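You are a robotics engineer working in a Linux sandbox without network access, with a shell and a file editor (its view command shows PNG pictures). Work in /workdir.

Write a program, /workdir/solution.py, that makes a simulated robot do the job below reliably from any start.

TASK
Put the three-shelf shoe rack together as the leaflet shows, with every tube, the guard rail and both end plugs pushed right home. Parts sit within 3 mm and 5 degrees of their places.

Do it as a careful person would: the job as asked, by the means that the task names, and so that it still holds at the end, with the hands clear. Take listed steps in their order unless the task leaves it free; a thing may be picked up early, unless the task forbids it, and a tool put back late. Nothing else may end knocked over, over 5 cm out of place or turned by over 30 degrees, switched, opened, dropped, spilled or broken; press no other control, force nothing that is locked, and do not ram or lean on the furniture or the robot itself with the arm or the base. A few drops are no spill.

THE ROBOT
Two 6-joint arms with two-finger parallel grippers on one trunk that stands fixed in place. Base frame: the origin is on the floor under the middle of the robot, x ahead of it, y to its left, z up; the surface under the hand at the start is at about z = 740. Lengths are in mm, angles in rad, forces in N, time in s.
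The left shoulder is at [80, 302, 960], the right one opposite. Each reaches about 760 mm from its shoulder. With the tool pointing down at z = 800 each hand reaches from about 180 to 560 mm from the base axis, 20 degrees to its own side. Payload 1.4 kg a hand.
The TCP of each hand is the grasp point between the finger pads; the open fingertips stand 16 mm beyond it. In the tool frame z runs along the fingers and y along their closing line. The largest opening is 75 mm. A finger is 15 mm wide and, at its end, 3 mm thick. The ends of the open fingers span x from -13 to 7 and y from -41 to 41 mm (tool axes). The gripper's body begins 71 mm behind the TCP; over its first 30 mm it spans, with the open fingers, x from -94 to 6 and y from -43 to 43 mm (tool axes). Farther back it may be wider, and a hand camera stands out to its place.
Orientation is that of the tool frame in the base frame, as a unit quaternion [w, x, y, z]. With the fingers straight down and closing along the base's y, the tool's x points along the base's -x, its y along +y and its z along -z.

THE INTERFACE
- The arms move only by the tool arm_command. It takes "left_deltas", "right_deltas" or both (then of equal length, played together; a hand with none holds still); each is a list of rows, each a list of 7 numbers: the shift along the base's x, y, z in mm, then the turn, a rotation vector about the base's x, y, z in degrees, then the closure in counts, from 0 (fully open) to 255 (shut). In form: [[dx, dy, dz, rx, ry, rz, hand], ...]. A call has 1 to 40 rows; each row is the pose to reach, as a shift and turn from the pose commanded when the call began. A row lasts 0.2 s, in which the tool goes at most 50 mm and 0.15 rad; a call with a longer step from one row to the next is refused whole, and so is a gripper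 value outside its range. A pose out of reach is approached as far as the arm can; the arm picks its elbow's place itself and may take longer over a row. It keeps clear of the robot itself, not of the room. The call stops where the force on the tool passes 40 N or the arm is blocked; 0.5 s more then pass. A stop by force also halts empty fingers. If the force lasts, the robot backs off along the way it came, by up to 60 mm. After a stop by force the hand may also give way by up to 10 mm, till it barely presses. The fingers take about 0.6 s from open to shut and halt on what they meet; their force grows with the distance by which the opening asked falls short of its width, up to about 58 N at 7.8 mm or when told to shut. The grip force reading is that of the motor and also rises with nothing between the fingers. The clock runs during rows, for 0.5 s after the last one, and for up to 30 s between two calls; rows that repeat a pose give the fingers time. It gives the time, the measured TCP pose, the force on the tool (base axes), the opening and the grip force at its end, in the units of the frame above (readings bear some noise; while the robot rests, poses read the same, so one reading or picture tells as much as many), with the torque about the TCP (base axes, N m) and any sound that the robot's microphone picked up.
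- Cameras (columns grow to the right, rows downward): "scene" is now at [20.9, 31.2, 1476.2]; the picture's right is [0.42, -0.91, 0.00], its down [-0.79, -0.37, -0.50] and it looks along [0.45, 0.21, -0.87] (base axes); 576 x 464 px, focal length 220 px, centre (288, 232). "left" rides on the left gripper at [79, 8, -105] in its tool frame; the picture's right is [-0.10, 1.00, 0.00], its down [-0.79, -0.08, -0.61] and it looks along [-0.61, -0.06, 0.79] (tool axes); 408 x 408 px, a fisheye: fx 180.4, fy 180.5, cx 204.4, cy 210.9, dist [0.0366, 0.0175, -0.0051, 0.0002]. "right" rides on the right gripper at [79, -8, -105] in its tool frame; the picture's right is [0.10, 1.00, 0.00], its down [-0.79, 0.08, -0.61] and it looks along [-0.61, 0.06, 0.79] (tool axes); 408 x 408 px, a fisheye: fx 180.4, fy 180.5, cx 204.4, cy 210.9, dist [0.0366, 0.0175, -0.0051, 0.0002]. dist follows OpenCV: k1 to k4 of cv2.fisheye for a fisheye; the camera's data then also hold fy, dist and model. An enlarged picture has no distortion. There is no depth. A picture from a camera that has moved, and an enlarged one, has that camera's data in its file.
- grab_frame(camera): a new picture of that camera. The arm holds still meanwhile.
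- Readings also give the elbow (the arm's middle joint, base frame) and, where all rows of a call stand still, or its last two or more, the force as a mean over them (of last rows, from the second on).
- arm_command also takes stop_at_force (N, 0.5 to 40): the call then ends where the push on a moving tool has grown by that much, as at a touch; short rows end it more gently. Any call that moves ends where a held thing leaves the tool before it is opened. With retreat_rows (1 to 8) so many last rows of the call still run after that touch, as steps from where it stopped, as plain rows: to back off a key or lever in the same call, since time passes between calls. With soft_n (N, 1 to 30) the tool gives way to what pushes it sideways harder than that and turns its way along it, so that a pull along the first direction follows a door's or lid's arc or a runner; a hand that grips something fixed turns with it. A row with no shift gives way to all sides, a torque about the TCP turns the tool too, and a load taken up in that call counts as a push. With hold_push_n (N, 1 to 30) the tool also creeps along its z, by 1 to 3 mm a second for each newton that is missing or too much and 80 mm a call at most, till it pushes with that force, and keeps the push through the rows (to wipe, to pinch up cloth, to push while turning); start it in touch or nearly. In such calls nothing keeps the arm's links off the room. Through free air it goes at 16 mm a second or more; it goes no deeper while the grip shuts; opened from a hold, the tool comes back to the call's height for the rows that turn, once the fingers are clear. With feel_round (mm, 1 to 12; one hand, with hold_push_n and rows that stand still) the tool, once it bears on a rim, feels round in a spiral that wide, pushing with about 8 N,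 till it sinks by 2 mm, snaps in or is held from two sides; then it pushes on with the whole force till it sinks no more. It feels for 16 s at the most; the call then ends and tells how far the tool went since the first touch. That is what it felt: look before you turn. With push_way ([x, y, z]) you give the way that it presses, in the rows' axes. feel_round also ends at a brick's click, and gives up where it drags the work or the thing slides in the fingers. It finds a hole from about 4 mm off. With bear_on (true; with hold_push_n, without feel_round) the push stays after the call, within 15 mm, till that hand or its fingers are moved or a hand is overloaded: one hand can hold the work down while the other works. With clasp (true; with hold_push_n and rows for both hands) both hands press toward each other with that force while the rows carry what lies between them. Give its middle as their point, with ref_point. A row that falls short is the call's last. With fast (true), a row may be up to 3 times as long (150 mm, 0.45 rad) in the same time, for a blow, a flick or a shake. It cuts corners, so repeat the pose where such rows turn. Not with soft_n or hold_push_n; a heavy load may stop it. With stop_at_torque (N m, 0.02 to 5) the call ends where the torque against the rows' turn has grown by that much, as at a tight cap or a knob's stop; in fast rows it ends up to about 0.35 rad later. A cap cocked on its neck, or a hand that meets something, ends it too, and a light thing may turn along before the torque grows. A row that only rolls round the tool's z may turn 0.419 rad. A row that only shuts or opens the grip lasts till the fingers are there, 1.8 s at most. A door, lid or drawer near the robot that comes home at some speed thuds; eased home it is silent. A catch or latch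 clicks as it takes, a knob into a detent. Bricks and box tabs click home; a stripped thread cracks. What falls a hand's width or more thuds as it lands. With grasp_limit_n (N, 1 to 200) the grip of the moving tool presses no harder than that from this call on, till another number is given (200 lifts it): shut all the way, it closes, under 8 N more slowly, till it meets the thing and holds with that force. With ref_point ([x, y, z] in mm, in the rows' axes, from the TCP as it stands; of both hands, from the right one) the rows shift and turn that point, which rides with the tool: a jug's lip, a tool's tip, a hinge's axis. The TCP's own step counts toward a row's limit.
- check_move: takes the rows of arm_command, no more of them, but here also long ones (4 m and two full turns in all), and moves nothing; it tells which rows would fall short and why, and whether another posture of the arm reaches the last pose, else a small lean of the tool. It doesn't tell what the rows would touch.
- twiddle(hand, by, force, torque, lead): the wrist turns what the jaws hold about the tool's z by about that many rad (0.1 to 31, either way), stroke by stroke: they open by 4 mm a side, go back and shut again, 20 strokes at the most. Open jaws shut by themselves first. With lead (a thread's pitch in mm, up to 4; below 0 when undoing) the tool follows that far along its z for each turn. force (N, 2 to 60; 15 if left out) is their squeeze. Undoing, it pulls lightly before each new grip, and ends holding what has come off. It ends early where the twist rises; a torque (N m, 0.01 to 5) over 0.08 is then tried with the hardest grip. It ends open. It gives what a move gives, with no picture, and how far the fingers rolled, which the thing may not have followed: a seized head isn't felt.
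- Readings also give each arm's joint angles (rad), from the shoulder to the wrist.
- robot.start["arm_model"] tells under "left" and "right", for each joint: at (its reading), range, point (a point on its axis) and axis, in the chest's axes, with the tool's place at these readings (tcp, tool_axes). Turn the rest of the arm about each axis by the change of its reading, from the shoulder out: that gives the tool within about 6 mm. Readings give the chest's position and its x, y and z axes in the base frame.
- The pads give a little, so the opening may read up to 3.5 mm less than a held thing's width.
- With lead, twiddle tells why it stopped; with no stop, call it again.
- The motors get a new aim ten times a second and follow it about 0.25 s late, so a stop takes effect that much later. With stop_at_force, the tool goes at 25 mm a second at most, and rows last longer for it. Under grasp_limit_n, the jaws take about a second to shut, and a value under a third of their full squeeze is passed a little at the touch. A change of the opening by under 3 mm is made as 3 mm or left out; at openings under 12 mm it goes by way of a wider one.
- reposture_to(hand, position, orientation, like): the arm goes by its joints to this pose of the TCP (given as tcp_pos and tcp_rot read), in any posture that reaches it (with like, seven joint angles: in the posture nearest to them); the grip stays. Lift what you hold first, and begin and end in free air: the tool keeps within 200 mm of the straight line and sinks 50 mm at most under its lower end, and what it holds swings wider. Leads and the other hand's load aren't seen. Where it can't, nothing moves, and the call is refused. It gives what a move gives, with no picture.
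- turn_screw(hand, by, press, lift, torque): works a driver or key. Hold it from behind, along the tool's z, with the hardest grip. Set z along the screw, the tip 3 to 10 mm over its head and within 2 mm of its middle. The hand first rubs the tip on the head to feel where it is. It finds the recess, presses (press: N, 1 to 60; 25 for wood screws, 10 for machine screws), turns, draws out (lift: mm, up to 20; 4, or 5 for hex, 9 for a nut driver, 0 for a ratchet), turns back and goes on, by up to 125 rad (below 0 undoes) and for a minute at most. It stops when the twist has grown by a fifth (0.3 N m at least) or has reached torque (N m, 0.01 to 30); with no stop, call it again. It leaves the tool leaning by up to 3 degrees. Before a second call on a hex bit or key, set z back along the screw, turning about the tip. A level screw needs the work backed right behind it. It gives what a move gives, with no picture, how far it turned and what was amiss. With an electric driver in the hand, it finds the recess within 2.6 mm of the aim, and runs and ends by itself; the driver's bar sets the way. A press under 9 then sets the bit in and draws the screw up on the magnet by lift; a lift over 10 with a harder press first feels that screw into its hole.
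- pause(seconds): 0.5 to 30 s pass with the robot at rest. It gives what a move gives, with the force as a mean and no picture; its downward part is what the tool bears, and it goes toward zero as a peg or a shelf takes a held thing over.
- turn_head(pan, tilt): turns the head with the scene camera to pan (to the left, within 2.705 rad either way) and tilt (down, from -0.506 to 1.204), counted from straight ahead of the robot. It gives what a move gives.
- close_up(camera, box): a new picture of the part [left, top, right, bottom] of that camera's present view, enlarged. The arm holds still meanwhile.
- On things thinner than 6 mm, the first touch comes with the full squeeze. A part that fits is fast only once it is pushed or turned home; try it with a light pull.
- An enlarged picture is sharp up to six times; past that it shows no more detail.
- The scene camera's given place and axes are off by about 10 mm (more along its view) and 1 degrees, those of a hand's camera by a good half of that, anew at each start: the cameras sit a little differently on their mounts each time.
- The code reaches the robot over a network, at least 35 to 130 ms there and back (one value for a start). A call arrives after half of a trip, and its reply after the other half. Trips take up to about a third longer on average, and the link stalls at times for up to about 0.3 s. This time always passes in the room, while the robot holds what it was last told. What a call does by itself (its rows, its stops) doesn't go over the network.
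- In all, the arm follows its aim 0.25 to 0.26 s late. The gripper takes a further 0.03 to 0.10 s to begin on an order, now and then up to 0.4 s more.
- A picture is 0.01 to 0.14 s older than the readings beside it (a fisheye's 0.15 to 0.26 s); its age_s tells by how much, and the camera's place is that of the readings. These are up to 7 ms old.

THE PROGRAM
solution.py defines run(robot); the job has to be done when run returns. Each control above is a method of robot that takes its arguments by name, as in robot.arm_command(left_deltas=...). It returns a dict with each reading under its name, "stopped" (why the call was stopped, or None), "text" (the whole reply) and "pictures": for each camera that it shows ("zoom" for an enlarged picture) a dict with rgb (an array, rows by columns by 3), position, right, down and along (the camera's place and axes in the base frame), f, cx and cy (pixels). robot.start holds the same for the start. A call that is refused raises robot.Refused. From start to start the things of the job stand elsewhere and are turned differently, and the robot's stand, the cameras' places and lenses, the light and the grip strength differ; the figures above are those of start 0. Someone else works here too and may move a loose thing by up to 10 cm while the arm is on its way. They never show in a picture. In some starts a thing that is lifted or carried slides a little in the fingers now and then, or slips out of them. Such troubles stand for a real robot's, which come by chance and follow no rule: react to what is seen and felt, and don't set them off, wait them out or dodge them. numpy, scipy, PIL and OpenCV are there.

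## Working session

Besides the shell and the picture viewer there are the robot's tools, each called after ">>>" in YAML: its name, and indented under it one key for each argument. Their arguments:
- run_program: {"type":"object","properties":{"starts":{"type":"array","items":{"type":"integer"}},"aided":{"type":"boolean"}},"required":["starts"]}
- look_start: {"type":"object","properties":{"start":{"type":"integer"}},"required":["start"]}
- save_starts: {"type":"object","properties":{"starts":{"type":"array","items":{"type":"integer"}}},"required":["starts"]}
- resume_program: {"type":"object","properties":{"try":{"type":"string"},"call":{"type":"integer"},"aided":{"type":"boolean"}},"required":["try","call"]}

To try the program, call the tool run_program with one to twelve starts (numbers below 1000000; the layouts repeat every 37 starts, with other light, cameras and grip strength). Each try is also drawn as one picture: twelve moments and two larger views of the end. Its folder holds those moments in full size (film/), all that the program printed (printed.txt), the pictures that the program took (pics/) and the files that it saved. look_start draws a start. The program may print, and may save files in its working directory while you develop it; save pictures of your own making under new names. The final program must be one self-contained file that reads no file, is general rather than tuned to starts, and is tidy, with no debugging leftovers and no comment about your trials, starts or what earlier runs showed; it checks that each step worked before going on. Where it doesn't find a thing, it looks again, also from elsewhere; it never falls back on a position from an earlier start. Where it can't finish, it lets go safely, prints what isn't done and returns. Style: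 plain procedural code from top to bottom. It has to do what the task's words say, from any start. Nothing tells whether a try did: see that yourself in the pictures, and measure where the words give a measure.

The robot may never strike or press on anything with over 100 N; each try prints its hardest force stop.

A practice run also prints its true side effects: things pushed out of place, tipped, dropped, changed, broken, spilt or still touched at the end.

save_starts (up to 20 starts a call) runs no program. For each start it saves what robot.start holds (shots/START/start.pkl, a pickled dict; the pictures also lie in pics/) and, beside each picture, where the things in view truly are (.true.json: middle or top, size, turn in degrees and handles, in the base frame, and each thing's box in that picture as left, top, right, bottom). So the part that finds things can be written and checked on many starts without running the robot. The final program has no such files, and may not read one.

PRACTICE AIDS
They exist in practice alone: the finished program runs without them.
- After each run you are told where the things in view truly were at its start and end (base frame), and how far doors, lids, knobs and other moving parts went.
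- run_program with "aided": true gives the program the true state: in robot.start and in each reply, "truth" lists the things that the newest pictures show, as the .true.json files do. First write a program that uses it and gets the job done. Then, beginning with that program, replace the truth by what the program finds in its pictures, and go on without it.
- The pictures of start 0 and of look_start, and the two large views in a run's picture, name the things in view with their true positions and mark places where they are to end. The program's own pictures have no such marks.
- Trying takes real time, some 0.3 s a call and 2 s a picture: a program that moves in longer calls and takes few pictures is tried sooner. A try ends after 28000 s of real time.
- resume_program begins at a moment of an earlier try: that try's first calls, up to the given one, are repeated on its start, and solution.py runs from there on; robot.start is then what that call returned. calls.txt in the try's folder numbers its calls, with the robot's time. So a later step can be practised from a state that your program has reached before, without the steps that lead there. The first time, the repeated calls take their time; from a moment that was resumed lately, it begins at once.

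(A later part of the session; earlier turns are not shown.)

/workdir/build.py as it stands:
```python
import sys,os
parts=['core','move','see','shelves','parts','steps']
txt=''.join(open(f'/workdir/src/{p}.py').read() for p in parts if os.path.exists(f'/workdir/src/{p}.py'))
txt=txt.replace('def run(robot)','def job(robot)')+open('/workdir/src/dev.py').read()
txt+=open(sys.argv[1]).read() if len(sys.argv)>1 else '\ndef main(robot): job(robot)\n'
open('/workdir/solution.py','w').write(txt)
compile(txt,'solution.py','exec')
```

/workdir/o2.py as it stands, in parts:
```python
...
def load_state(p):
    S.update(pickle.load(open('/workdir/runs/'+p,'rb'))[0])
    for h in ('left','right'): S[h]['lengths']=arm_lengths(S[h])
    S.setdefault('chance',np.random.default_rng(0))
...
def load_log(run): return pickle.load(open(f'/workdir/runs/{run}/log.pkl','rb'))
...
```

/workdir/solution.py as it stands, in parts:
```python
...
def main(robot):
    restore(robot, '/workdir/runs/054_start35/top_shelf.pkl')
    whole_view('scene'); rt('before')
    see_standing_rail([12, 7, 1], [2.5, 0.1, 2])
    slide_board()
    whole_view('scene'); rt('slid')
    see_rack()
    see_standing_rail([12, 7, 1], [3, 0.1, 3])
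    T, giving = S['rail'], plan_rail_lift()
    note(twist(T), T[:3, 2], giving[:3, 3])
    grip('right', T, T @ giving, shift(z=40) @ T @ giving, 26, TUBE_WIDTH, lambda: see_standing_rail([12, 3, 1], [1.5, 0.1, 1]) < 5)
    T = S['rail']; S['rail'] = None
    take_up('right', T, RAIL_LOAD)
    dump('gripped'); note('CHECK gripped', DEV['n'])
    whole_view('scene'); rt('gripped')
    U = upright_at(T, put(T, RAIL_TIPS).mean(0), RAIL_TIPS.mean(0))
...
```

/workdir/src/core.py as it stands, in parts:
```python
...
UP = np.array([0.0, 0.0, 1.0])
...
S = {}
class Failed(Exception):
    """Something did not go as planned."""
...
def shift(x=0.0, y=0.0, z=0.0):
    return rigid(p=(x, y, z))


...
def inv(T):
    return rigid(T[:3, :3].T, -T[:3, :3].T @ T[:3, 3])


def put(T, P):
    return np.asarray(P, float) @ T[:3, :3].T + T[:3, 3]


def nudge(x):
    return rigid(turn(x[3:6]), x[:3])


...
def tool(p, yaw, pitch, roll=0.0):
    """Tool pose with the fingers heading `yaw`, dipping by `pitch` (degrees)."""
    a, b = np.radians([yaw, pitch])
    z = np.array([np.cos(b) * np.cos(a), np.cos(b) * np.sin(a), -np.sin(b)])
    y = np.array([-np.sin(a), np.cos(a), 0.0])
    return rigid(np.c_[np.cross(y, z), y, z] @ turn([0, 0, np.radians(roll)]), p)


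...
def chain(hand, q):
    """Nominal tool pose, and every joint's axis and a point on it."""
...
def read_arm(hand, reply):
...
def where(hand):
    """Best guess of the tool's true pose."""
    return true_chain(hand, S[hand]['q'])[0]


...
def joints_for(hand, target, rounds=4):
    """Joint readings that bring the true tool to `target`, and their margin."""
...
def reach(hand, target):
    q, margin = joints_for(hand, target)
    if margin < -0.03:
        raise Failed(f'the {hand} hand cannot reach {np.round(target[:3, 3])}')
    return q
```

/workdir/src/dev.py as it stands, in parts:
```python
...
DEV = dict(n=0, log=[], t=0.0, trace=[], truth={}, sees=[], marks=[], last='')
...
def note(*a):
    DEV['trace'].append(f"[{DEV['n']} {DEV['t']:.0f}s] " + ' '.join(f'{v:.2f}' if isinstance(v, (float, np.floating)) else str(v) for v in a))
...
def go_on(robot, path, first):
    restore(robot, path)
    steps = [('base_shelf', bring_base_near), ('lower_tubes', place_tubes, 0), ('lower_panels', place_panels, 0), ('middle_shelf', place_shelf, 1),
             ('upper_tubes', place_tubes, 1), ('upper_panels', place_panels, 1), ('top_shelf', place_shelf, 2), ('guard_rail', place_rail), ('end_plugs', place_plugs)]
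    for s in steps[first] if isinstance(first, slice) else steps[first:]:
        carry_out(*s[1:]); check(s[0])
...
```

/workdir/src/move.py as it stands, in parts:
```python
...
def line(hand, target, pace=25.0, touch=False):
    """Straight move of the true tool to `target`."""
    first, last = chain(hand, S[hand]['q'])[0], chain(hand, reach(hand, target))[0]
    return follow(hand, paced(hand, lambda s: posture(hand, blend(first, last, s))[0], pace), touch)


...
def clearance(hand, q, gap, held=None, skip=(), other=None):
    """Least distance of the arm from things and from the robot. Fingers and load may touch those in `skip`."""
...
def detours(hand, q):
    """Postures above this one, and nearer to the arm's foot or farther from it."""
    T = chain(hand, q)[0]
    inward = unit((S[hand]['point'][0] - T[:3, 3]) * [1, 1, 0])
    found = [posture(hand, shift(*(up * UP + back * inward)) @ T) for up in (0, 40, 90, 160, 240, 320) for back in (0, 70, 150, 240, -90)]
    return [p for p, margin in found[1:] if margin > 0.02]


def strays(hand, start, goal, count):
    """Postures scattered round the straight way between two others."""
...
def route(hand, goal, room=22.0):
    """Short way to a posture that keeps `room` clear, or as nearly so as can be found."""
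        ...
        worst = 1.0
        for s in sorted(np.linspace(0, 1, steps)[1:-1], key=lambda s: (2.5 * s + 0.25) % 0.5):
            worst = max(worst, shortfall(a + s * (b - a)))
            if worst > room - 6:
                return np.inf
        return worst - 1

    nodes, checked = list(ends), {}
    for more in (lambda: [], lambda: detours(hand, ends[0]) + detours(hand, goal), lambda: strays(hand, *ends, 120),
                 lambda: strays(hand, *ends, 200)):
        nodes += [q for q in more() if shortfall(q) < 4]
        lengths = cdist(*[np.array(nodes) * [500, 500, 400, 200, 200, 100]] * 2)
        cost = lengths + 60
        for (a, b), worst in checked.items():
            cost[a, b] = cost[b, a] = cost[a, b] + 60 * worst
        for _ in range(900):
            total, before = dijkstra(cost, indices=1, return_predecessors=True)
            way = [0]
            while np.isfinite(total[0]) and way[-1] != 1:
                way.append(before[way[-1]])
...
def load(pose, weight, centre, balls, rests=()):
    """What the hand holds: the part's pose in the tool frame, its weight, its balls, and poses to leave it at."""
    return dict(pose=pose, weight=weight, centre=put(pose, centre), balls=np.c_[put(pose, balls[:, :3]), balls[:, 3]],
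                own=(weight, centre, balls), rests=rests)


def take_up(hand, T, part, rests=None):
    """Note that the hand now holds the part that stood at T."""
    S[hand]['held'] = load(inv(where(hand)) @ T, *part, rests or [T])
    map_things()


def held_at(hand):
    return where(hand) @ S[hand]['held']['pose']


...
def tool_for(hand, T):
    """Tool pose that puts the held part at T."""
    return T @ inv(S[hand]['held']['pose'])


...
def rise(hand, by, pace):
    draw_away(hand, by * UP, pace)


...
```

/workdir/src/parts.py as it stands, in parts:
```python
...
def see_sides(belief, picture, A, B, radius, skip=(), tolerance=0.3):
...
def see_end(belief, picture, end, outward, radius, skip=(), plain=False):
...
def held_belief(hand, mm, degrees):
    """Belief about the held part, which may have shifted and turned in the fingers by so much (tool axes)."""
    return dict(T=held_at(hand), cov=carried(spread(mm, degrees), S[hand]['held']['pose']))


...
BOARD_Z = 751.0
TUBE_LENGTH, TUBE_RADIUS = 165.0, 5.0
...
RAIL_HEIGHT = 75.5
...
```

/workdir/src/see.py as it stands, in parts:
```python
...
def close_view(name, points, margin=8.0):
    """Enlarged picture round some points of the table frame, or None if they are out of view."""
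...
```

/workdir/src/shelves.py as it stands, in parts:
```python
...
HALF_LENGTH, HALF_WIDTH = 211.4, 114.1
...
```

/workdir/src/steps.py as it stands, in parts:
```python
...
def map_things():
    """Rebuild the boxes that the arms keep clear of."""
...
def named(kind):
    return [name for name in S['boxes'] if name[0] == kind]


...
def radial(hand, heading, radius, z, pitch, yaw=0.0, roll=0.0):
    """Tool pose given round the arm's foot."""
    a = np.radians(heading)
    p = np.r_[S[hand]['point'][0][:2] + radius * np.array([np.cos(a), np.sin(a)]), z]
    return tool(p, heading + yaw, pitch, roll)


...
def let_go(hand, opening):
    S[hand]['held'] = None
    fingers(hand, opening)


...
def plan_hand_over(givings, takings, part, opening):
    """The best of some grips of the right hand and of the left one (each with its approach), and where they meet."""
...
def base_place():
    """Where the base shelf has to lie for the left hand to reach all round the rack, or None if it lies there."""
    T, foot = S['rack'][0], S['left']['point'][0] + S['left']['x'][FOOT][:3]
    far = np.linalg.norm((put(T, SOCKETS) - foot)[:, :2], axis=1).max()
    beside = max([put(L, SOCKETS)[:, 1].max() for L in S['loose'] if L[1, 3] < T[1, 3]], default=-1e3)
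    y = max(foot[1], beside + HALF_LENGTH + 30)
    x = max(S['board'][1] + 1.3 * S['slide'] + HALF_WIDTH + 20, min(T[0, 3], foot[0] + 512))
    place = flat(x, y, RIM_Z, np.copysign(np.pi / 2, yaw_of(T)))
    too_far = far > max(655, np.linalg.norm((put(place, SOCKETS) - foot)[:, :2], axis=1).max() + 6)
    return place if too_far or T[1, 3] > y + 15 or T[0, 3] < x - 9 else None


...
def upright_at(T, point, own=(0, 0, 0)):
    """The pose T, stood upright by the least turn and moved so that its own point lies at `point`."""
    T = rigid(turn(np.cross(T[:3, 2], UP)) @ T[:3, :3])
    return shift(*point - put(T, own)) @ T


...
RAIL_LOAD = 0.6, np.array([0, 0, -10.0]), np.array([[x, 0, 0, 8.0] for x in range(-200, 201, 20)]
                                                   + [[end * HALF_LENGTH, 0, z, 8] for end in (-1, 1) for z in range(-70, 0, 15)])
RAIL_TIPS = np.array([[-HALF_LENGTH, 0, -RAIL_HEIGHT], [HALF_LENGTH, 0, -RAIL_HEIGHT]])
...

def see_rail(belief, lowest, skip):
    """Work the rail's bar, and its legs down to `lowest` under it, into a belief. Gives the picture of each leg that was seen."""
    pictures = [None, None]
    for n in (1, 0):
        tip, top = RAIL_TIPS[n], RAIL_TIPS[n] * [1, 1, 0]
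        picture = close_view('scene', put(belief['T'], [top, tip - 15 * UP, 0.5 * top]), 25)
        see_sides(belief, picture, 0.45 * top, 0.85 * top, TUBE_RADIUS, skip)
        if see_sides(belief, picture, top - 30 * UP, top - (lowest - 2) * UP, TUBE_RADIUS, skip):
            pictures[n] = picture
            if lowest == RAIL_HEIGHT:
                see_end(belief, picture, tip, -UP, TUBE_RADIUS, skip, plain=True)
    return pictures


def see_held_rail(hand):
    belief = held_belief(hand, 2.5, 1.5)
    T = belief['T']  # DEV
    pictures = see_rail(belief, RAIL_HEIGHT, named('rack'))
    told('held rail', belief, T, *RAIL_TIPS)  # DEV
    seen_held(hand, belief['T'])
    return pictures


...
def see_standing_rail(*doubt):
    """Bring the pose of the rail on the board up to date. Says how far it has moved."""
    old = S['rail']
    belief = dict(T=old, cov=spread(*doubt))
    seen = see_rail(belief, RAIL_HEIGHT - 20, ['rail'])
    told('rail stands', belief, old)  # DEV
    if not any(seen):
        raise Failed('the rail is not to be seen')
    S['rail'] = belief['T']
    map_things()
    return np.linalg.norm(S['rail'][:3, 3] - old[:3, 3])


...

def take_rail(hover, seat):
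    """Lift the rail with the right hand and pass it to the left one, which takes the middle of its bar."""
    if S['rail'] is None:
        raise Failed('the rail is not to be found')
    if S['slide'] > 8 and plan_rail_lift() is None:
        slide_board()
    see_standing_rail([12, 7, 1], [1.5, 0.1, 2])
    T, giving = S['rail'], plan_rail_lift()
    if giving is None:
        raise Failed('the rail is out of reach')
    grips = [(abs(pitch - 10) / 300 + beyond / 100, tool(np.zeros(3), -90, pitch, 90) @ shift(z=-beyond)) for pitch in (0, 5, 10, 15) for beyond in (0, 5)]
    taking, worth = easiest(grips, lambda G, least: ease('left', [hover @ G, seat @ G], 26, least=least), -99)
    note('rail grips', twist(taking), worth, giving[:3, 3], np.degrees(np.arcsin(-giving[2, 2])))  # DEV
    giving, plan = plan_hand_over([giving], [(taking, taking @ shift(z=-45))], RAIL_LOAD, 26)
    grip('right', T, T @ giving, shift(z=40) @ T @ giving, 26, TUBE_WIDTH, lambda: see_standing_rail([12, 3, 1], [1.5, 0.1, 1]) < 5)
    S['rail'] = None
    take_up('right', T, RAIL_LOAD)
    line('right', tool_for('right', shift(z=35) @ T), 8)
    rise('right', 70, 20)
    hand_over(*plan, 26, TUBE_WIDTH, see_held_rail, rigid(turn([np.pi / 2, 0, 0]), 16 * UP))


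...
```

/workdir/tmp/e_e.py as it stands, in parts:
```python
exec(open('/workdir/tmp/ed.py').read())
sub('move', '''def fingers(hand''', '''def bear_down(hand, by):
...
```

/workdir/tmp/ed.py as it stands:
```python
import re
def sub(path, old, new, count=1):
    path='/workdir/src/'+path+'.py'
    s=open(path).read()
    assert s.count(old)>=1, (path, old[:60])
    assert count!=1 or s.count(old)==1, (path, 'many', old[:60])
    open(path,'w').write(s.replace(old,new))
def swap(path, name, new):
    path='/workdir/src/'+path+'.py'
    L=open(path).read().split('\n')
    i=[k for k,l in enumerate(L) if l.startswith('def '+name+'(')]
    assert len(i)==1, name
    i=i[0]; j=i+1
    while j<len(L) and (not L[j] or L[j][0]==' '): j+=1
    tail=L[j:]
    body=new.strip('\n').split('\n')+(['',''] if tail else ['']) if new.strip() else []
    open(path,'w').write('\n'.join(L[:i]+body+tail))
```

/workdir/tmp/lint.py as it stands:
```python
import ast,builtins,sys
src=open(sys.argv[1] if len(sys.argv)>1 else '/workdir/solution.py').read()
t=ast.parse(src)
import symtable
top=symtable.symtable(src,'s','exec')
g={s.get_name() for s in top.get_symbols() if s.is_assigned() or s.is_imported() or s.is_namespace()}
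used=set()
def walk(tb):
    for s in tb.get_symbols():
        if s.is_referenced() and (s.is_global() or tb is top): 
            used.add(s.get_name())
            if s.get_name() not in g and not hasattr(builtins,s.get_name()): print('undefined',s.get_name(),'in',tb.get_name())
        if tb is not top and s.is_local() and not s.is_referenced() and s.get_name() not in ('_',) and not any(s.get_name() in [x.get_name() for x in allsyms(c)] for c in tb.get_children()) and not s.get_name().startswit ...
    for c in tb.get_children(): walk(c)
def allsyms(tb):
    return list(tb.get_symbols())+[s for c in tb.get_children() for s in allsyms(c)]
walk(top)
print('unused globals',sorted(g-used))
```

```bash
cd /workdir && cat > tmp/e1.py <<'EOF'
exec(open('/workdir/tmp/ed.py').read())
sub('steps', "x = max(S['board'][1] + 1.3 * S['slide'] + HALF_WIDTH + 20,", "x = max(S['board'][1] + 1.5 * S['slide'] + HALF_WIDTH + 20,")
swap('steps', 'see_rail', '''
def see_rail(belief, standing, skip):
    """Work the rail's bar and legs into a belief, and their tips unless it stands. Gives the picture of each leg that was seen."""
    pictures = [None, None]
    for n in (1, 0):
        tip, top = RAIL_TIPS[n], RAIL_TIPS[n] * [1, 1, 0]
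        picture = close_view('scene', put(belief['T'], [top, tip - 15 * UP, 0.5 * top]), 25)
        see_sides(belief, picture, 0.45 * top, 0.85 * top, TUBE_RADIUS, skip)
        if see_sides(belief, picture, top - 30 * UP, tip + (22 if standing else 2) * UP, TUBE_RADIUS, skip):
            pictures[n] = picture
            if not standing:
                see_end(belief, picture, tip, -UP, TUBE_RADIUS, skip, plain=True)
    return pictures
''')
sub('steps', "    belief = held_belief(hand, 2.5, 1.5)\n", "    belief = held_belief(hand, 2.5, [1.5, 3.5 if hand == 'right' else 1.5, 1.5])\n")
sub('steps', "see_rail(belief, RAIL_HEIGHT, named('rack'))", "see_rail(belief, False, named('rack'))")
sub('steps', "see_rail(belief, RAIL_HEIGHT - 20, ['rail'])", "see_rail(belief, True, ['rail'])")
sub('steps', "see_standing_rail([12, 7, 1], [1.5, 0.1, 2])", "see_standing_rail([12, 7, 1], [3, 0.1, 3])")
sub('steps', '''def take_rail(hover, seat):''', '''def draw_rail_out():
    """Stand the gripped rail upright and lift it out of its holders, bearing toward the far leg so that this does not jam."""
    T, S['rail'] = S['rail'], None
    take_up('right', T, RAIL_LOAD)
    upright = upright_at(T, put(T, RAIL_TIPS.mean(0)), RAIL_TIPS.mean(0))
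    line('right', tool_for('right', shift(z=2) @ upright), 4)
    for _ in range(3):
        line('right', tool_for('right', upright @ shift(2, 0, 38)), 4)
        held = S['right']['held']
        see_held_rail('right')
        if put(held_at('right'), RAIL_TIPS[1])[2] > BOARD_Z + 27:
            S['right']['held'] = held
            return rise('right', 70, 20)
        note('MISHAP the far leg is not out')  # DEV
    line('right', tool_for('right', upright), 4, touch=True)
    let_go('right', 26)
    S['rail'] = T
    rise('right', 40, 12)
    raise Failed('the rail does not come out of its holders')


def take_rail(hover, seat):''')
sub('steps', '''    S['rail'] = None
    take_up('right', T, RAIL_LOAD)
    line('right', tool_for('right', shift(z=35) @ T), 8)
    rise('right', 70, 20)
''', '''    draw_rail_out()
''')
EOF
python3 tmp/e1.py && cat > tmp/x3.py <<'EOF'
def main(robot):
    go_on(robot, '/workdir/runs/054_start35/top_shelf.pkl', slice(7, 9))
EOF
python3 build.py tmp/x3.py && python3 tmp/lint.py | grep -v "unused local"
```

```text
unused globals ['_copy', 'job', 'knobs', 'run', 'tr', 'trt']
```

>>> resume_program:
  try: "054_start35"
  call: 484

```text
start 35: the program ran to its end; ended at 1220 s after 162 calls; force stops 0; side effects: none; picture: runs/057_start35/film.png
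truly, at the start (base frame, mm): printed rack shelf middle [502.0, 361.0, 759.0], turned -88.0 degrees; printed rack shelf middle [395.0, 769.0, 759.0], turned 2.0 degrees; printed rack shelf middle [400.0, -70.0, 759.0], turned 0.0 degrees; upright rack tube middle [259.0, 294.0, 833.0], turned -90.0 degrees; upright rack tube middle [259.0, 243.0, 833.0], turned -90.0 degrees; upright rack tube middle [259.0, 191.0, 833.0], turned -90.0 degrees; upright rack tube middle [259.0, 138.0, 833.0], turned -90.0 degrees; upright rack tube middle [315.0, 294.0, 833.0], turned -90.0 degrees; upright rack tube middle [315.0, 242.0, 833.0], turned -90.0 degrees; upright rack tube middle [315.0, 191.0, 833.0], turned -90.0 degrees; upright rack tube middle [315.0, 138.0, 833.0], turned -90.0 degrees; stiff rack panel middle [209.0, 465.0, 812.0], turned -90.0 degrees; stiff rack panel middle [246.0, 466.0, 812.0], turned -90.0 degrees; stiff rack panel middle [283.0, 465.0, 812.0], turned -90.0 degrees; stiff rack panel middle [320.0, 465.0, 812.0], turned -90.0 degrees; rack end plug middle [209.0, 260.0, 766.0], turned -90.0 degrees
truly, at the end (base frame, mm): printed rack shelf middle [505.0, 298.0, 759.0], turned -90.0 degrees; printed rack shelf middle [506.0, 297.0, 926.0], turned -90.0 degrees; printed rack shelf middle [506.0, 297.0, 1093.0], turned -91.0 degrees; upright rack tube middle [390.0, 87.0, 842.0], turned -91.0 degrees; upright rack tube middle [390.0, 87.0, 1009.0], turned -84.0 degrees; upright rack tube middle [393.0, 510.0, 842.0], turned -40.0 degrees; upright rack tube middle [394.0, 510.0, 1009.0], turned -35.0 degrees; stiff rack panel middle [507.0, 509.0, 839.0], turned 180.0 degrees; stiff rack panel middle [507.0, 509.0, 1006.0], turned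 180.0 degrees; stiff rack panel middle [503.0, 86.0, 1006.0], turned 180.0 degrees; stiff rack panel middle [504.0, 86.0, 839.0], turned 180.0 degrees; rack end plug middle [394.0, 510.0, 1110.0], turned 7.0 degrees; rack end plug middle [390.0, 87.0, 1110.0], turned -44.0 degrees; bent guard rail middle [620.0, 296.0, 1134.0], turned -91.0 degrees; small red t-shirt middle [371.0, -315.0, 776.0], its own corners (two of the hem, then the upper outer ends) [[375.0, -394.0, 745.0], [367.0, -322.0, 745.0], [469.0, -266.0, 745.0], [294.0, -370.0, 745.0]], the middle of its top edge [394.0, -231.0, 749.0], 20% lying open; washing basket middle [380.0, -318.0, 785.0], turned 0.0 degrees
```

```bash
cd /workdir && cat runs/057_start35/trace.txt | cut -c1-300
```

```text
[485 0s] see_shelf 89 [ 496.34  296.96 1112.     -0.      0.    -90.55]
[485 0s] slide board [255.01 291.76 772.  ] [ 0.21 -0.37 -0.91] 0.55
[493 910s]   haul 3.0 7.5 left [260.01 292.77 772.11] lag [-30.99  -1.57  -9.15] F [-4.75 -0.02  0.8 ] T [0.03, -0.1, 0.04] gap 19.10 pitch 65.26
[494 912s]   haul 3.0 13.1 left [265.61 292.56 772.12] lag [-32.96  -0.95  -9.25] F [-6.88  0.75  0.14] T [0.13, -0.26, 0.1] gap 19.10 pitch 65.39
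[495 913s]   haul 3.0 16.4 left [268.87 292.62 772.12] lag [-35.34  -0.8   -9.39] F [-7.81  0.37  2.74] T [0.17, -0.31, 0.11] gap 19.20 pitch 65.63
[496 914s]   haul 3.0 24.0 left [276.5  293.46 772.4 ] lag [-30.95   0.02  -9.17] F [-4.07 -0.14 -1.84] T [-0.1, 0.2, 0.08] gap 19.10 pitch 65.40
[497 915s]   haul 4.5 24.7 left [277.17 293.16 771.98] lag [-37.96  -0.12  -9.76] F [-9.19 -0.02  4.73] T [0.23, -0.4, 0.05] gap 19.10 pitch 66.18
[498 917s]   haul 4.5 32.5 left [284.99 293.23 772.41] lag [-43.86  -1.13 -14.12] F [-4.73  0.87 -2.05] T [0.0, 0.12, -0.06] gap 19.10 pitch 65.69
[499 920s]   eased left [283.17 293.35 771.96] lag [-1.83  0.14 -0.45] F [-0.38  1.16  1.58] T [-0.04, 0.15, -0.07] gap 19.10 pitch 65.93
[499 920s]   slid 30.71 19.10
[500 921s]   opened left [284.48 292.75 772.03] lag [-0.51 -0.5  -0.37] F [0.31 0.19 0.3 ] T [-0.01, 0.07, 0.03] gap 36.10 pitch 65.84
[505 933s] rail stands scene sides 1.5 s9|scene sides 1.7 s3|scene sides 2.1 s4|scene sides 1.7 s1 turn [ 4.64 -0.02  3.15] moved [ 1.29 -1.49 -0.52] sd [0.3 0.3 1. ]
[505 933s] rail grips [0.   0.   0.   1.75 0.   0.  ] 1.00 [-110.    0.    0.] 60.00
[505 933s] meeting [-110.    0.    0.] [0. 0. 0.] [320.   0. 980.] 95.00 0.94
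[509 942s] rail stands scene sides 1.5 s5|scene sides 1.7 s0|scene sides 2.1 s1|scene sides 1.6 s2 turn [-0.34  0.02  0.05] moved [ 0.02  0.25 -0.68] sd [0.2 0.3 0.9]
[518 956s] held rail scene sides 1.6 s4|scene sides 1.5 s8|scene end 1.9 s0|scene sides 1.7 s1|scene end 3.7 s0 turn [ 1.04  0.35 -0.14] moved [-0.84 -0.82  0.32] sd [0.4 0.7 2.7] moved [ 0.15 -0.77 -2.26] sd [0.4 0.3 0.7]
[523 967s] held rail scene sides 2.2 s2|scene sides 1.3 s2|scene end 2.0 s1|scene sides 1.8 s0|scene end 2.7 s0 turn [ 1.54 -0.32  0.11] moved [-2.83  1.95  0.14] sd [0.3 0.5 0.9] moved [-3.62  1.87  2.48] sd [0.3 0.9 1.7]
[523 967s] MISHAP the left arm finds no free way
[531 996s] see_shelf 87 [ 497.94  297.55 1112.     -0.      0.    -90.17]
[535 996s] bar 1.98 [195.49 339.23 828.5   -0.     0.     1.63]
[536 996s] see_shelf 87 [ 497.93  297.55 1112.     -0.      0.    -90.17]
[538 996s] rail stands scene sides 1.6 s4|scene sides 1.6 s4|scene sides 2.0 s0|scene sides 1.5 s2 turn [3.91 0.02 0.1 ] moved [-0.02 -2.88 -0.52] sd [0.3 0.3 0.9]
[538 996s] rail grips [0.   0.   0.   1.75 0.   0.  ] 1.00 [-110.    0.    0.] 60.00
[538 996s] meeting [-110.    0.    0.] [0. 0. 0.] [320.   0. 980.] 95.00 0.94
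[542 1006s] rail stands scene sides 1.4 s5|scene sides 1.7 s1|scene sides 2.0 s0|scene sides 1.5 s2 turn [0.27 0.01 0.  ] moved [ 0.09 -0.01 -0.6 ] sd [0.3 0.3 0.9]
[543 1008s]   missed by right [0.67 1.72 3.83] [ 0.17 -0.04 -0.27]
[544 1010s]   missed by right [-0.76 -1.3  -4.71] [-0.52  0.24 -0.08]
[553 1024s] held rail scene sides 1.6 s3|scene sides 1.6 s6|scene end 2.2 s0|scene sides 1.5 s0|scene end 3.6 s0 turn [ 0.73  0.21 -0.09] moved [-0.64 -0.68 -0.57] sd [0.4 0.8 2.8] moved [ 0.05 -0.64 -2.1 ] sd [0.4 0.3 0.7]
[558 1035s] held rail scene sides 2.0 s2|scene sides 1.3 s7|scene end 1.5 s0|scene sides 1.8 s0|scene end 2.7 s0 turn [ 1.08 -0.72  0.18] moved [-2.13  2.19 -0.74] sd [0.5 0.7 1.3] moved [-3.42  2.08  4.58] sd [0.5 1.3 2.2]
[562 1052s] taking [-0.51  0.58  0.93]
[570 1073s] held rail scene sides 2.6 s1|scene sides 2.0 s1|scene end 3.0 s0|scene sides 2.7 s2|scene sides 1.7 s4|scene end 3.6 s0 turn [-0.05 -0.81  0.08] moved [ 2.25  0.57 -2.94] sd [0.4 2.2 1.3] moved [1.59 0.56 3.02] sd [0.4 0.5 0.3]
[570 1073s]   mouth [-0.68 -0.28  0.  ] 0.73
[570 1073s]   mouth [-0.45  0.25  0.  ] 0.77
[570 1073s] rail misses [ 3.43  0.89  7.15  2.84  0.87 10.94]
[573 1076s] held rail scene sides 2.6 s2|scene sides 2.0 s2|scene end 3.1 s1|scene sides 2.6 s2|scene sides 1.8 s3|scene end 3.1 s0 turn [-0.22 -0.88  0.13] moved [ 2.3   0.15 -3.28] sd [0.3 2.1 1.2] moved [1.38 0.17 3.2 ] sd [0.3 0.4 0.3]
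[573 1076s]   mouth [ 0.23 -0.15  0.  ] 0.71
[573 1076s]   mouth [ 0.46 -0.14  0.  ] 0.70
[573 1076s] rail misses [ 0.61  0.65 -1.63  0.33  0.65  0.3 ]
[574 1079s] rail half [  0.21   1.47 -12.48  -0.68   0.92 -11.83]
[576 1084s] rail down [  1.61   1.13 -19.12   1.51   0.59 -18.7 ]
[581 1096s] see_shelf 87 [ 497.95  297.93 1112.     -0.      0.    -90.43]
[582 1096s] guard scene sides 2.6 s1 turn [-0.    0.01  0.  ] moved [ 0.   -0.   -0.89] sd [0.1 0.6 0.4]
[583 1096s] guard scene sides 2.7 s1 turn [-0.    0.04 -0.  ] moved [ 0.   -0.   -0.87] sd [0.1 0.6 0.4]
[583 1096s] CHECK guard_rail at call 583 real 345
[587 1096s] plugs [241.83 178.49   1.95 236.23 259.29   1.84 336.55 347.17   0.93 322.95 570.37   0.88]
[588 1096s] plug scene sides 1.9 s2|scene end 2.8 s0 turn [-0. -0. -0.] moved [-0.9  0.3 -0. ] sd [0.3 0.2 0. ]
[588 1096s] plan plug 51 0.88
[592 1110s] there left sides 2.9 s0|left end 3.3 s0 turn [-0. -0.  0.] moved [ 0.44 -0.64  0.27] sd [0.4 1.7 1.1]
[601 1128s] held plug sight 0.85 [-0.27  1.44  0.  ]|left tip 1.00 [-0.01  0.74] s0|left end 2.8 s0|scene tip 0.94 [ 0.04 -0.54] s0 turn [-0.04 -0.08  0.  ] moved [ 0.81  0.08 -0.32] sd [0.5 0.6 0.6]
[607 1138s] insert [-0.43 -0.34  0.2 ] [  1.55  -0.88 -14.65]
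[618 1163s] see_shelf 89 [ 497.65  298.26 1112.     -0.      0.    -90.42]
[619 1163s]   dark [64.03 56.41 46.28 43.71] [158.11 151.69 149.36 149.5 ]
[619 1163s] cap scene sides 2.1 s0|scene end 3.8 s0 turn [-0. -0.  0.] moved [ 0.06 -0.11  0.23] sd [0.7 0.2 0.9]
[620 1163s] plug scene sides 1.7 s1|scene end 2.7 s1 turn [-0. -0. -0.] moved [ 0.  -0.6 -0. ] sd [0.2 0.3 0. ]
[620 1163s] plan plug 48 0.85
[623 1173s] there left sides 3.0 s0|left end 3.1 s0 turn [-0. -0.  0.] moved [ 0.31 -0.38  0.03] sd [0.5 1.7 1. ]
[632 1192s] held plug sight 0.65 [ 1.18 -2.08  0.  ]|left tip 1.00 [0.16 0.23] s0|left end 2.7 s0|scene tip 1.00 [0.52 0.55] s1 turn [0.14 0.03 0.  ] moved [-0.71 -0.08 -0.26] sd [0.7 0.8 0.6]
[635 1198s] insert [-0.19 -0.24  0.16] [  1.71   0.06 -14.49]
[645 1220s] see_shelf 85 [ 499.23  296.87 1112.     -0.      0.    -90.4 ]
[646 1220s]   dark [34.54 45.95 51.06 43.34] [158.36 156.36 151.05 143.75]
[646 1220s] cap scene sides 2.1 s4|scene end 3.9 s0 turn [0. 0. 0.] moved [ 0.08 -0.04 -0.  ] sd [0.4 0.6 0.6]
[646 1220s] CHECK end_plugs at call 646 real 524
```

```bash
cd /workdir && cat > tmp/k3.py <<'EOF'
exec(open('/workdir/o2.py').read())
import time
load_state('054_start35/top_shelf.pkl')
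T=S['rail']; S['rail']=None; S['board']=S['board']+[31,31,0,0]; map_things()
giving=tool([-110,0,0],0,60); taking=tool(np.zeros(3),-90,10,90); approach=taking@shift(z=-45)
S['left']['q']=reach('left',radial('left',100,450,1030,45)); S['left']['gap']=26
g,(meeting,_,_)=plan_hand_over([giving],[(taking,approach)],RAIL_LOAD,26)
print(DEV['trace'][-1])
S['right']['held']=load(inv(giving),*RAIL_LOAD); S['right']['gap']=8.8
S['right']['q']=reach('right',meeting@giving)
goal=reach('left',meeting@approach); print(goal, clearance('left',goal,26),S['nearest'])
for s in np.linspace(0,1,21):
    q=S['left']['q']+s*(goal-S['left']['q']); print(round(s,2), chain('left',q)[0][:3,3].round(), round(clearance('left',q,26)), S['nearest'])
for k in range(6):
    S['chance']=np.random.default_rng(k); t=time.time(); DEV['trace']=[]
    try: r=route('left',goal); print(k,len(r),[chain('left',q)[0][:3,3].round() for q in r],DEV['trace'],round(time.time()-t,1))
    except Failed as e: print(k,e,round(time.time()-t,1))
EOF
python3 tmp/k3.py; grep -h "no free way" runs/04*/trace.txt runs/05*/trace.txt | wc -l; grep -h "tight route" runs/04[4-9]*/trace.txt runs/054*/trace.txt | head -40
```

```text
[0 0s] meeting [-110.    0.    0.] [0. 0. 0.] [320.   0. 980.] 95.00 0.94
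[ 1.41  0.35  1.94  0.43  2.96 -0.38] 20.902306231018002 ('pole', np.int64(7))
0.0 [ -12.  746. 1043.] 178 ('table', np.int64(0))
0.05 [  46.  751. 1034.] 178 ('table', np.int64(0))
0.1 [ 104.  747. 1025.] 177 ('table', np.int64(0))
0.15 [ 161.  736. 1017.] 177 ('table', np.int64(0))
0.2 [ 216.  717. 1010.] 146 (('rack', 2), np.int64(16))
0.25 [ 268.  691. 1003.] 89 (('rack', 2), np.int64(16))
0.3 [315. 658. 998.] 35 (('rack', 2), np.int64(16))
0.35 [357. 619. 993.] -12 (('rack', 2), np.int64(15))
0.4 [393. 575. 989.] -49 (('rack', 2), np.int64(15))
0.45 [423. 527. 985.] -56 (('rack', 2), np.int64(15))
0.5 [446. 476. 983.] -51 (('rack', 2), np.int64(15))
0.55 [461. 422. 981.] -48 (('rack', 2), np.int64(16))
0.6 [470. 367. 980.] -57 (('rack', 2), np.int64(16))
0.65 [470. 311. 980.] -62 (('rack', 2), np.int64(16))
0.7 [463. 256. 980.] -55 (('rack', 2), np.int64(10))
0.75 [449. 203. 981.] -37 (('wall', 1, 1), np.int64(15))
0.8 [427. 153. 983.] -23 (('wall', 1, 1), np.int64(11))
0.85 [398. 106. 985.] -20 (('wall', 1, 1), np.int64(23))
0.9 [363.  64. 988.] -21 ('other arm', np.int64(30))
0.95 [323.  27. 991.] -6 ('other arm', np.int64(27))
1.0 [278.  -3. 995.] 21 ('pole', np.int64(7))
0 4 [array([ 276.,  701., 1119.]), array([ 343.,   -8., 1293.]), array([ 278.,   -3., 1085.]), array([278.,  -3., 995.])] ['[0 0s]   tight route [0, 0, 0, 1] 65 318 2162 [178.37  20.9 ]'] 1.7
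1 4 [array([ 382.,  527., 1345.]), array([ 327.,   80., 1155.]), array([ 278.,   -3., 1035.]), array([278.,  -3., 995.])] ['[0 0s]   tight route [0, 0, 0, 0] 76 286 2070 [178.37  20.9 ]'] 1.6
2 3 [array([ 380.,  196., 1295.]), array([ 278.,   -3., 1085.]), array([278.,  -3., 995.])] [] 1.5
3 3 [array([ 347.,  305., 1281.]), array([ 278.,   -3., 1085.]), array([278.,  -3., 995.])] [] 1.5
4 3 [array([ 396.,   78., 1416.]), array([ 278.,   -3., 1085.]), array([278.,  -3., 995.])] [] 4.0
5 3 [array([ 402.,  440., 1395.]), array([ 278.,   -3., 1155.]), array([278.,  -3., 995.])] [] 1.7
10
[0 0s]   tight route [8] 14 34 1588 [18.64 12.54]
[1 4s]   tight route [6] 64 128 936 [13.86 25.21]
[378 577s]   tight route [0, 2] 98 202 1359 [140.94  11.45]
[415 662s]   tight route [0, 9] 102 211 2284 [139.89  17.99]
[0 0s]   tight route [8] 17 40 1521 [18.31 12.68]
[426 664s]   tight route [0, 0, 0, 0, 0] 21 79 1253 [21.48 17.86]
[0 0s]   tight route [9] 12 25 1509 [17.82 12.37]
[1 4s]   tight route [8] 55 52 1281 [12.36 25.07]
[479 714s]   tight route [0, 3] 104 181 1721 [141.96  17.61]
[0 0s]   tight route [8] 14 34 1551 [18.55 12.64]
[1 5s]   tight route [7] 58 137 1179 [12.85 25.29]
[466 740s]   tight route [0, 0, 0, 0, 0] 26 107 888 [22.37 20.42]
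[0 0s]   tight route [8] 11 22 1474 [17.78 12.56]
[418 674s]   tight route [0, 0, 4, 0] 28 127 997 [34.36 18.57]
[421 686s]   tight route [0, 14] 95 187 2467 [141.37  17.63]
[0 0s]   tight route [9] 12 25 1503 [17.81 12.4 ]
[1 4s]   tight route [6] 75 65 974 [14.22 25.09]
[431 706s]   tight route [0, 0, 0, 0] 25 65 756 [32.3  23.91]
[0 0s]   tight route [8] 14 34 1559 [18.39 12.53]
[1 5s]   tight route [7] 63 60 1179 [12.78 25.22]
[419 704s]   tight route [0, 2] 104 181 1661 [144.95  16.99]
[0 0s]   tight route [8] 13 31 1579 [18.48 12.48]
[1 4s]   tight route [6] 65 133 959 [13.86 25.14]
[387 606s]   tight route [1, 2] 112 170 1302 [141.63  13.47]
[0 0s]   tight route [8] 12 25 1485 [17.81 12.48]
[382 614s]   tight route [0, 2, 0, 0] 12 48 1645 [22.38 17.99]
[0 0s]   tight route [8] 17 40 1513 [18.23 12.64]
[1 4s]   tight route [7] 61 148 1102 [13.14 25.3 ]
[377 569s]   tight route [0, 2, 0] 68 736 1156 [52.59 21.97]
[471 748s]   tight route [0, 0, 1, 0] 20 74 1267 [16.94 10.58]
[0 0s]   tight route [8] 14 34 1585 [18.78 12.65]
[1 5s]   tight route [6] 65 138 1003 [13.71 25.33]
[0 0s]   tight route [8] 14 34 1544 [18.54 12.72]
[1 4s]   tight route [7] 65 61 1128 [13.13 25.39]
[407 658s]   tight route [0, 0, 3, 0] 19 71 1451 [23.11 12.57]
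[0 0s]   tight route [8] 35 97 1558 [18.8  12.56]
[1 8s]   tight route [7] 159 705 1042 [13.21 25.25]
[384 688s]   tight route [0, 8] 102 277 1632 [140.76  11.44]
[1 4s]   tight route [8] 128 341 1195 [12.57 25.14]
[434 767s]   tight route [0, 1, 0, 0] 20 55 962 [13.24 20.3 ]
```

```bash
cd /workdir && grep "no free way" runs/04*/trace.txt runs/05*/trace.txt | cut -c1-100; cat > tmp/k3.py <<'EOF'
exec(open('/workdir/o2.py').read())
import time
load_state('054_start35/top_shelf.pkl')
T=S['rail']; S['rail']=None; S['board']=S['board']+[31,31,0,0]; map_things()
giving=tool([-110,0,0],0,60); taking=tool(np.zeros(3),-90,10,90); approach=taking@shift(z=-45)
S['left']['q']=reach('left',radial('left',100,450,1030,45)); S['left']['gap']=26
g,(meeting,_,_)=plan_hand_over([giving],[(taking,approach)],RAIL_LOAD,26)
S['right']['held']=load(inv(giving),*RAIL_LOAD); S['right']['gap']=8.8
S['right']['q']=reach('right',meeting@giving)
for k in range(16):
    rng=np.random.default_rng(k)
    goal=reach('left',meeting@nudge(rng.normal(size=6)*[3,3,3,.03,.02,.02])@approach); c=clearance('left',goal,26)
    S['chance']=rng; t=time.time(); DEV['trace']=[]
    try: r=route('left',goal); print(k,round(c),len(r),[chain('left',q)[0][:3,3].round().astype(int).tolist() for q in r],DEV['trace'],round(time.time()-t,1))
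    except Failed as e: print(k,round(c),e,round(time.time()-t,1))
EOF
python3 tmp/k3.py; cat > tmp/e1.py <<'EOF'
exec(open('/workdir/tmp/ed.py').read())
sub('move', '''    for more in (lambda: [], lambda: detours(hand, ends[0]) + detours(hand, goal), lambda: strays(hand, *ends, 120),
                 lambda: strays(hand, *ends, 200)):
''', '''    for more in (lambda: [], lambda: detours(hand, ends[0]) + detours(hand, goal),
                 lambda: sum((detours(hand, q) for q in np.linspace(*ends, 5)[1:-1]), []),
                 *[lambda: strays(hand, *ends, 120)] * 4):
''')
EOF
python3 tmp/e1.py; python3 tmp/k3.py
```

```text
runs/043_start38/trace.txt:[423 695s] MISHAP the left arm finds no free way
runs/043_start38/trace.txt:[423 695s] MISHAP the left arm finds no free way
runs/043_start38/trace.txt:[423 695s] MISHAP the left arm finds no free way
runs/043_start38/trace.txt:[423 695s] MISHAP the left arm finds no free way
runs/043_start38/trace.txt:[423 695s] MISHAP the left arm finds no free way
runs/043_start38/trace.txt:[423 695s] MISHAP the left arm finds no free way
runs/044_start91/trace.txt:[441 695s] MISHAP the right arm finds no free way
runs/051_start23/trace.txt:    raise Failed(f'the {hand} arm finds no free way')
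runs/051_start23/trace.txt:<run_path>.Failed: the right arm finds no free way
runs/057_start35/trace.txt:[523 967s] MISHAP the left arm finds no free way
0 22 4 [[418, 409, 1383], [320, 52, 1120], [278, -3, 1037], [278, -3, 997]] ['[0 0s]   tight route [0, 1, 0, 0] 68 404 2115 [178.37  21.59]'] 2.0
1 18 3 [[75, 747, 1101], [297, 24, 1240], [275, -3, 994]] [] 1.1
2 21 3 [[415, 397, 1299], [278, -3, 1150], [278, -3, 990]] [] 1.8
3 16 4 [[12, 598, 1203], [285, 4, 1235], [285, 4, 1035], [284, 4, 995]] ['[0 0s]   tight route [0, 0, 0, 1] 22 94 2581 [178.37  15.87]'] 0.6
4 22 3 [[26, 509, 1203], [279, -5, 1161], [279, -5, 1001]] [] 0.4
5 20 4 [[12, 598, 1203], [282, -5, 1235], [282, -5, 1155], [282, -5, 995]] ['[0 0s]   tight route [0, 0, 0, 1] 22 96 2637 [178.37  19.96]'] 0.7
6 18 3 [[344, 619, 1172], [312, 97, 1175], [272, -2, 987]] [] 2.7
7 17 4 [[390, 123, 1266], [309, 31, 1039], [287, -10, 1030], [276, -2, 993]] ['[0 0s]   tight route [0, 0, 0, 0] 134 573 2036 [178.37  17.09]'] 2.6
8 19 4 [[12, 598, 1203], [282, -8, 1230], [282, -8, 1080], [282, -8, 991]] ['[0 0s]   tight route [0, 0, 0, 0] 22 94 2561 [178.37  18.97]'] 0.5
9 21 3 [[476, 339, 1251], [277, -5, 1151], [277, -5, 991]] [] 1.5
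10 21 4 [[12, 598, 1203], [280, -7, 1233], [280, -7, 1083], [280, -7, 993]] ['[0 0s]   tight route [0, 0, 0, 0] 22 96 2588 [178.37  20.83]'] 0.6
11 16 2 [[307, 156, 1259], [274, -3, 998]] [] 1.2
12 16 3 [[103, 759, 1143], [330, 75, 1245], [275, -2, 998]] [] 2.2
13 14 3 [[26, 509, 1203], [287, 3, 1158], [286, 3, 998]] [] 0.5
14 19 3 [[12, 598, 1203], [280, -2, 1226], [279, -2, 986]] [] 0.6
15 21 3 [[321, 151, 1339], [281, -8, 1036], [281, -8, 996]] [] 1.5
0 22 4 [[308, 413, 1143], [302, 240, 1072], [278, -3, 1037], [278, -3, 997]] ['[0 0s]   tight route [0, 0, 0, 0] 44 172 2042 [178.37  21.59]'] 1.3
1 18 3 [[75, 747, 1101], [297, 24, 1240], [275, -3, 994]] [] 1.5
2 21 4 [[315, 418, 1141], [309, 239, 1068], [278, -3, 1030], [278, -3, 990]] ['[0 0s]   tight route [0, 0, 0, 0] 46 173 2078 [178.37  21.08]'] 1.1
3 16 4 [[12, 598, 1203], [285, 4, 1235], [285, 4, 1035], [284, 4, 995]] ['[0 0s]   tight route [0, 0, 0, 1] 22 94 2581 [178.37  15.87]'] 0.7
4 22 3 [[26, 509, 1203], [279, -5, 1161], [279, -5, 1001]] [] 0.4
5 20 4 [[12, 598, 1203], [282, -5, 1235], [282, -5, 1155], [282, -5, 995]] ['[0 0s]   tight route [0, 0, 0, 1] 22 96 2637 [178.37  19.96]'] 0.6
6 18 3 [[220, 372, 1064], [281, 30, 1087], [272, -2, 987]] [] 1.5
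7 17 3 [[232, 379, 1024], [309, 31, 1039], [276, -2, 993]] ['[0 0s]   tight route [0, 0, 9] 91 327 2613 [178.37  17.09]'] 1.8
8 19 4 [[12, 598, 1203], [282, -8, 1230], [282, -8, 1080], [282, -8, 991]] ['[0 0s]   tight route [0, 0, 0, 0] 22 94 2561 [178.37  18.97]'] 0.5
9 21 4 [[311, 413, 1142], [304, 238, 1069], [277, -5, 1031], [277, -5, 991]] ['[0 0s]   tight route [0, 0, 0, 1] 44 172 2084 [178.37  20.65]'] 1.1
10 21 4 [[12, 598, 1203], [280, -7, 1233], [280, -7, 1083], [280, -7, 993]] ['[0 0s]   tight route [0, 0, 0, 0] 22 96 2588 [178.37  20.83]'] 0.6
11 16 2 [[307, 156, 1259], [274, -3, 998]] [] 1.7
12 16 3 [[228, 375, 1077], [312, 87, 1074], [275, -2, 998]] ['[0 0s]   tight route [0, 0, 3] 91 252 2170 [178.37  15.85]'] 1.6
13 14 3 [[26, 509, 1203], [287, 3, 1158], [286, 3, 998]] [] 0.5
14 19 3 [[12, 598, 1203], [280, -2, 1226], [279, -2, 986]] [] 0.5
15 21 4 [[312, 416, 1143], [307, 239, 1072], [281, -8, 1036], [281, -8, 996]] ['[0 0s]   tight route [0, 0, 0, 0] 44 173 2042 [178.37  21.24]'] 1.1
```

```bash
cd /workdir && cat > tmp/k4.py <<'EOF'
exec(open('/workdir/o2.py').read())
import time
load_state('054_start35/top_shelf.pkl')
S['rail']=None; S['board']=S['board']+[31,31,0,0]; map_things()
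L=load_log('057_start35')
r=[e for e in L if e['n']<=523 and 'r' in e][-1]['r']
for h in ('left','right'): read_arm(h,r)
T=[e for e in L if e['n']==523][0]['told'][-1][1]
S['right']['held']=load(inv(where('right'))@T,*RAIL_LOAD)
taking=tool(np.zeros(3),-90,10,90); approach=taking@shift(z=-45)
print(T.round(2), S['left']['gap'], where('left')[:3,3])
goal=reach('left',T@approach); print(goal, joints_for('left',T@approach)[1], clearance('left',goal,26), S['nearest'])
print(len(detours('left',goal)), [round(clearance('left',q,26)) for q in detours('left',goal)])
for k in range(4):
    S['chance']=np.random.default_rng(k); t=time.time(); DEV['trace']=[]
    try: r=route('left',goal); print(k,len(r),[chain('left',q)[0][:3,3].round().astype(int).tolist() for q in r],DEV['trace'],round(time.time()-t,1))
    except Failed as e: print(k,e,round(time.time()-t,1))
EOF
python3 tmp/k4.py
```

```text
[[ -0.1   -0.99   0.03 316.69]
 [  1.    -0.1   -0.     2.55]
 [  0.01   0.02   1.   984.04]
 [  0.     0.     0.     1.  ]] 26.1 [ -16.37  743.05 1030.12]
[ 1.41  0.36  1.88  0.59  2.94 -0.28] 0.1694361645993192 19.82115783362859 ('pole', np.int64(16))
10 [-24, -6, 19, -25, -20, 19, -26, -29, 18, -38]
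0 4 [[303, 409, 1073], [296, 240, 1073], [275, -2, 1040], [275, -2, 1000]] ['[0 0s]   tight route [0, 0, 0, 1] 43 145 2109 [178.35  19.82]'] 0.8
1 4 [[303, 409, 1073], [296, 240, 1073], [275, -2, 1040], [275, -2, 1000]] ['[0 0s]   tight route [0, 0, 0, 1] 43 145 2109 [178.35  19.82]'] 0.8
2 4 [[303, 409, 1073], [296, 240, 1073], [275, -2, 1040], [275, -2, 1000]] ['[0 0s]   tight route [0, 0, 0, 1] 43 145 2109 [178.35  19.82]'] 0.8
3 4 [[303, 409, 1073], [296, 240, 1073], [275, -2, 1040], [275, -2, 1000]] ['[0 0s]   tight route [0, 0, 0, 1] 43 145 2109 [178.35  19.82]'] 0.8
```

```bash
cd /workdir && python3 build.py && python3 tmp/lint.py | grep -v "unused local"
```

```text
unused globals ['_copy', 'go_on', 'knobs', 'run', 'tr', 'trt']
```

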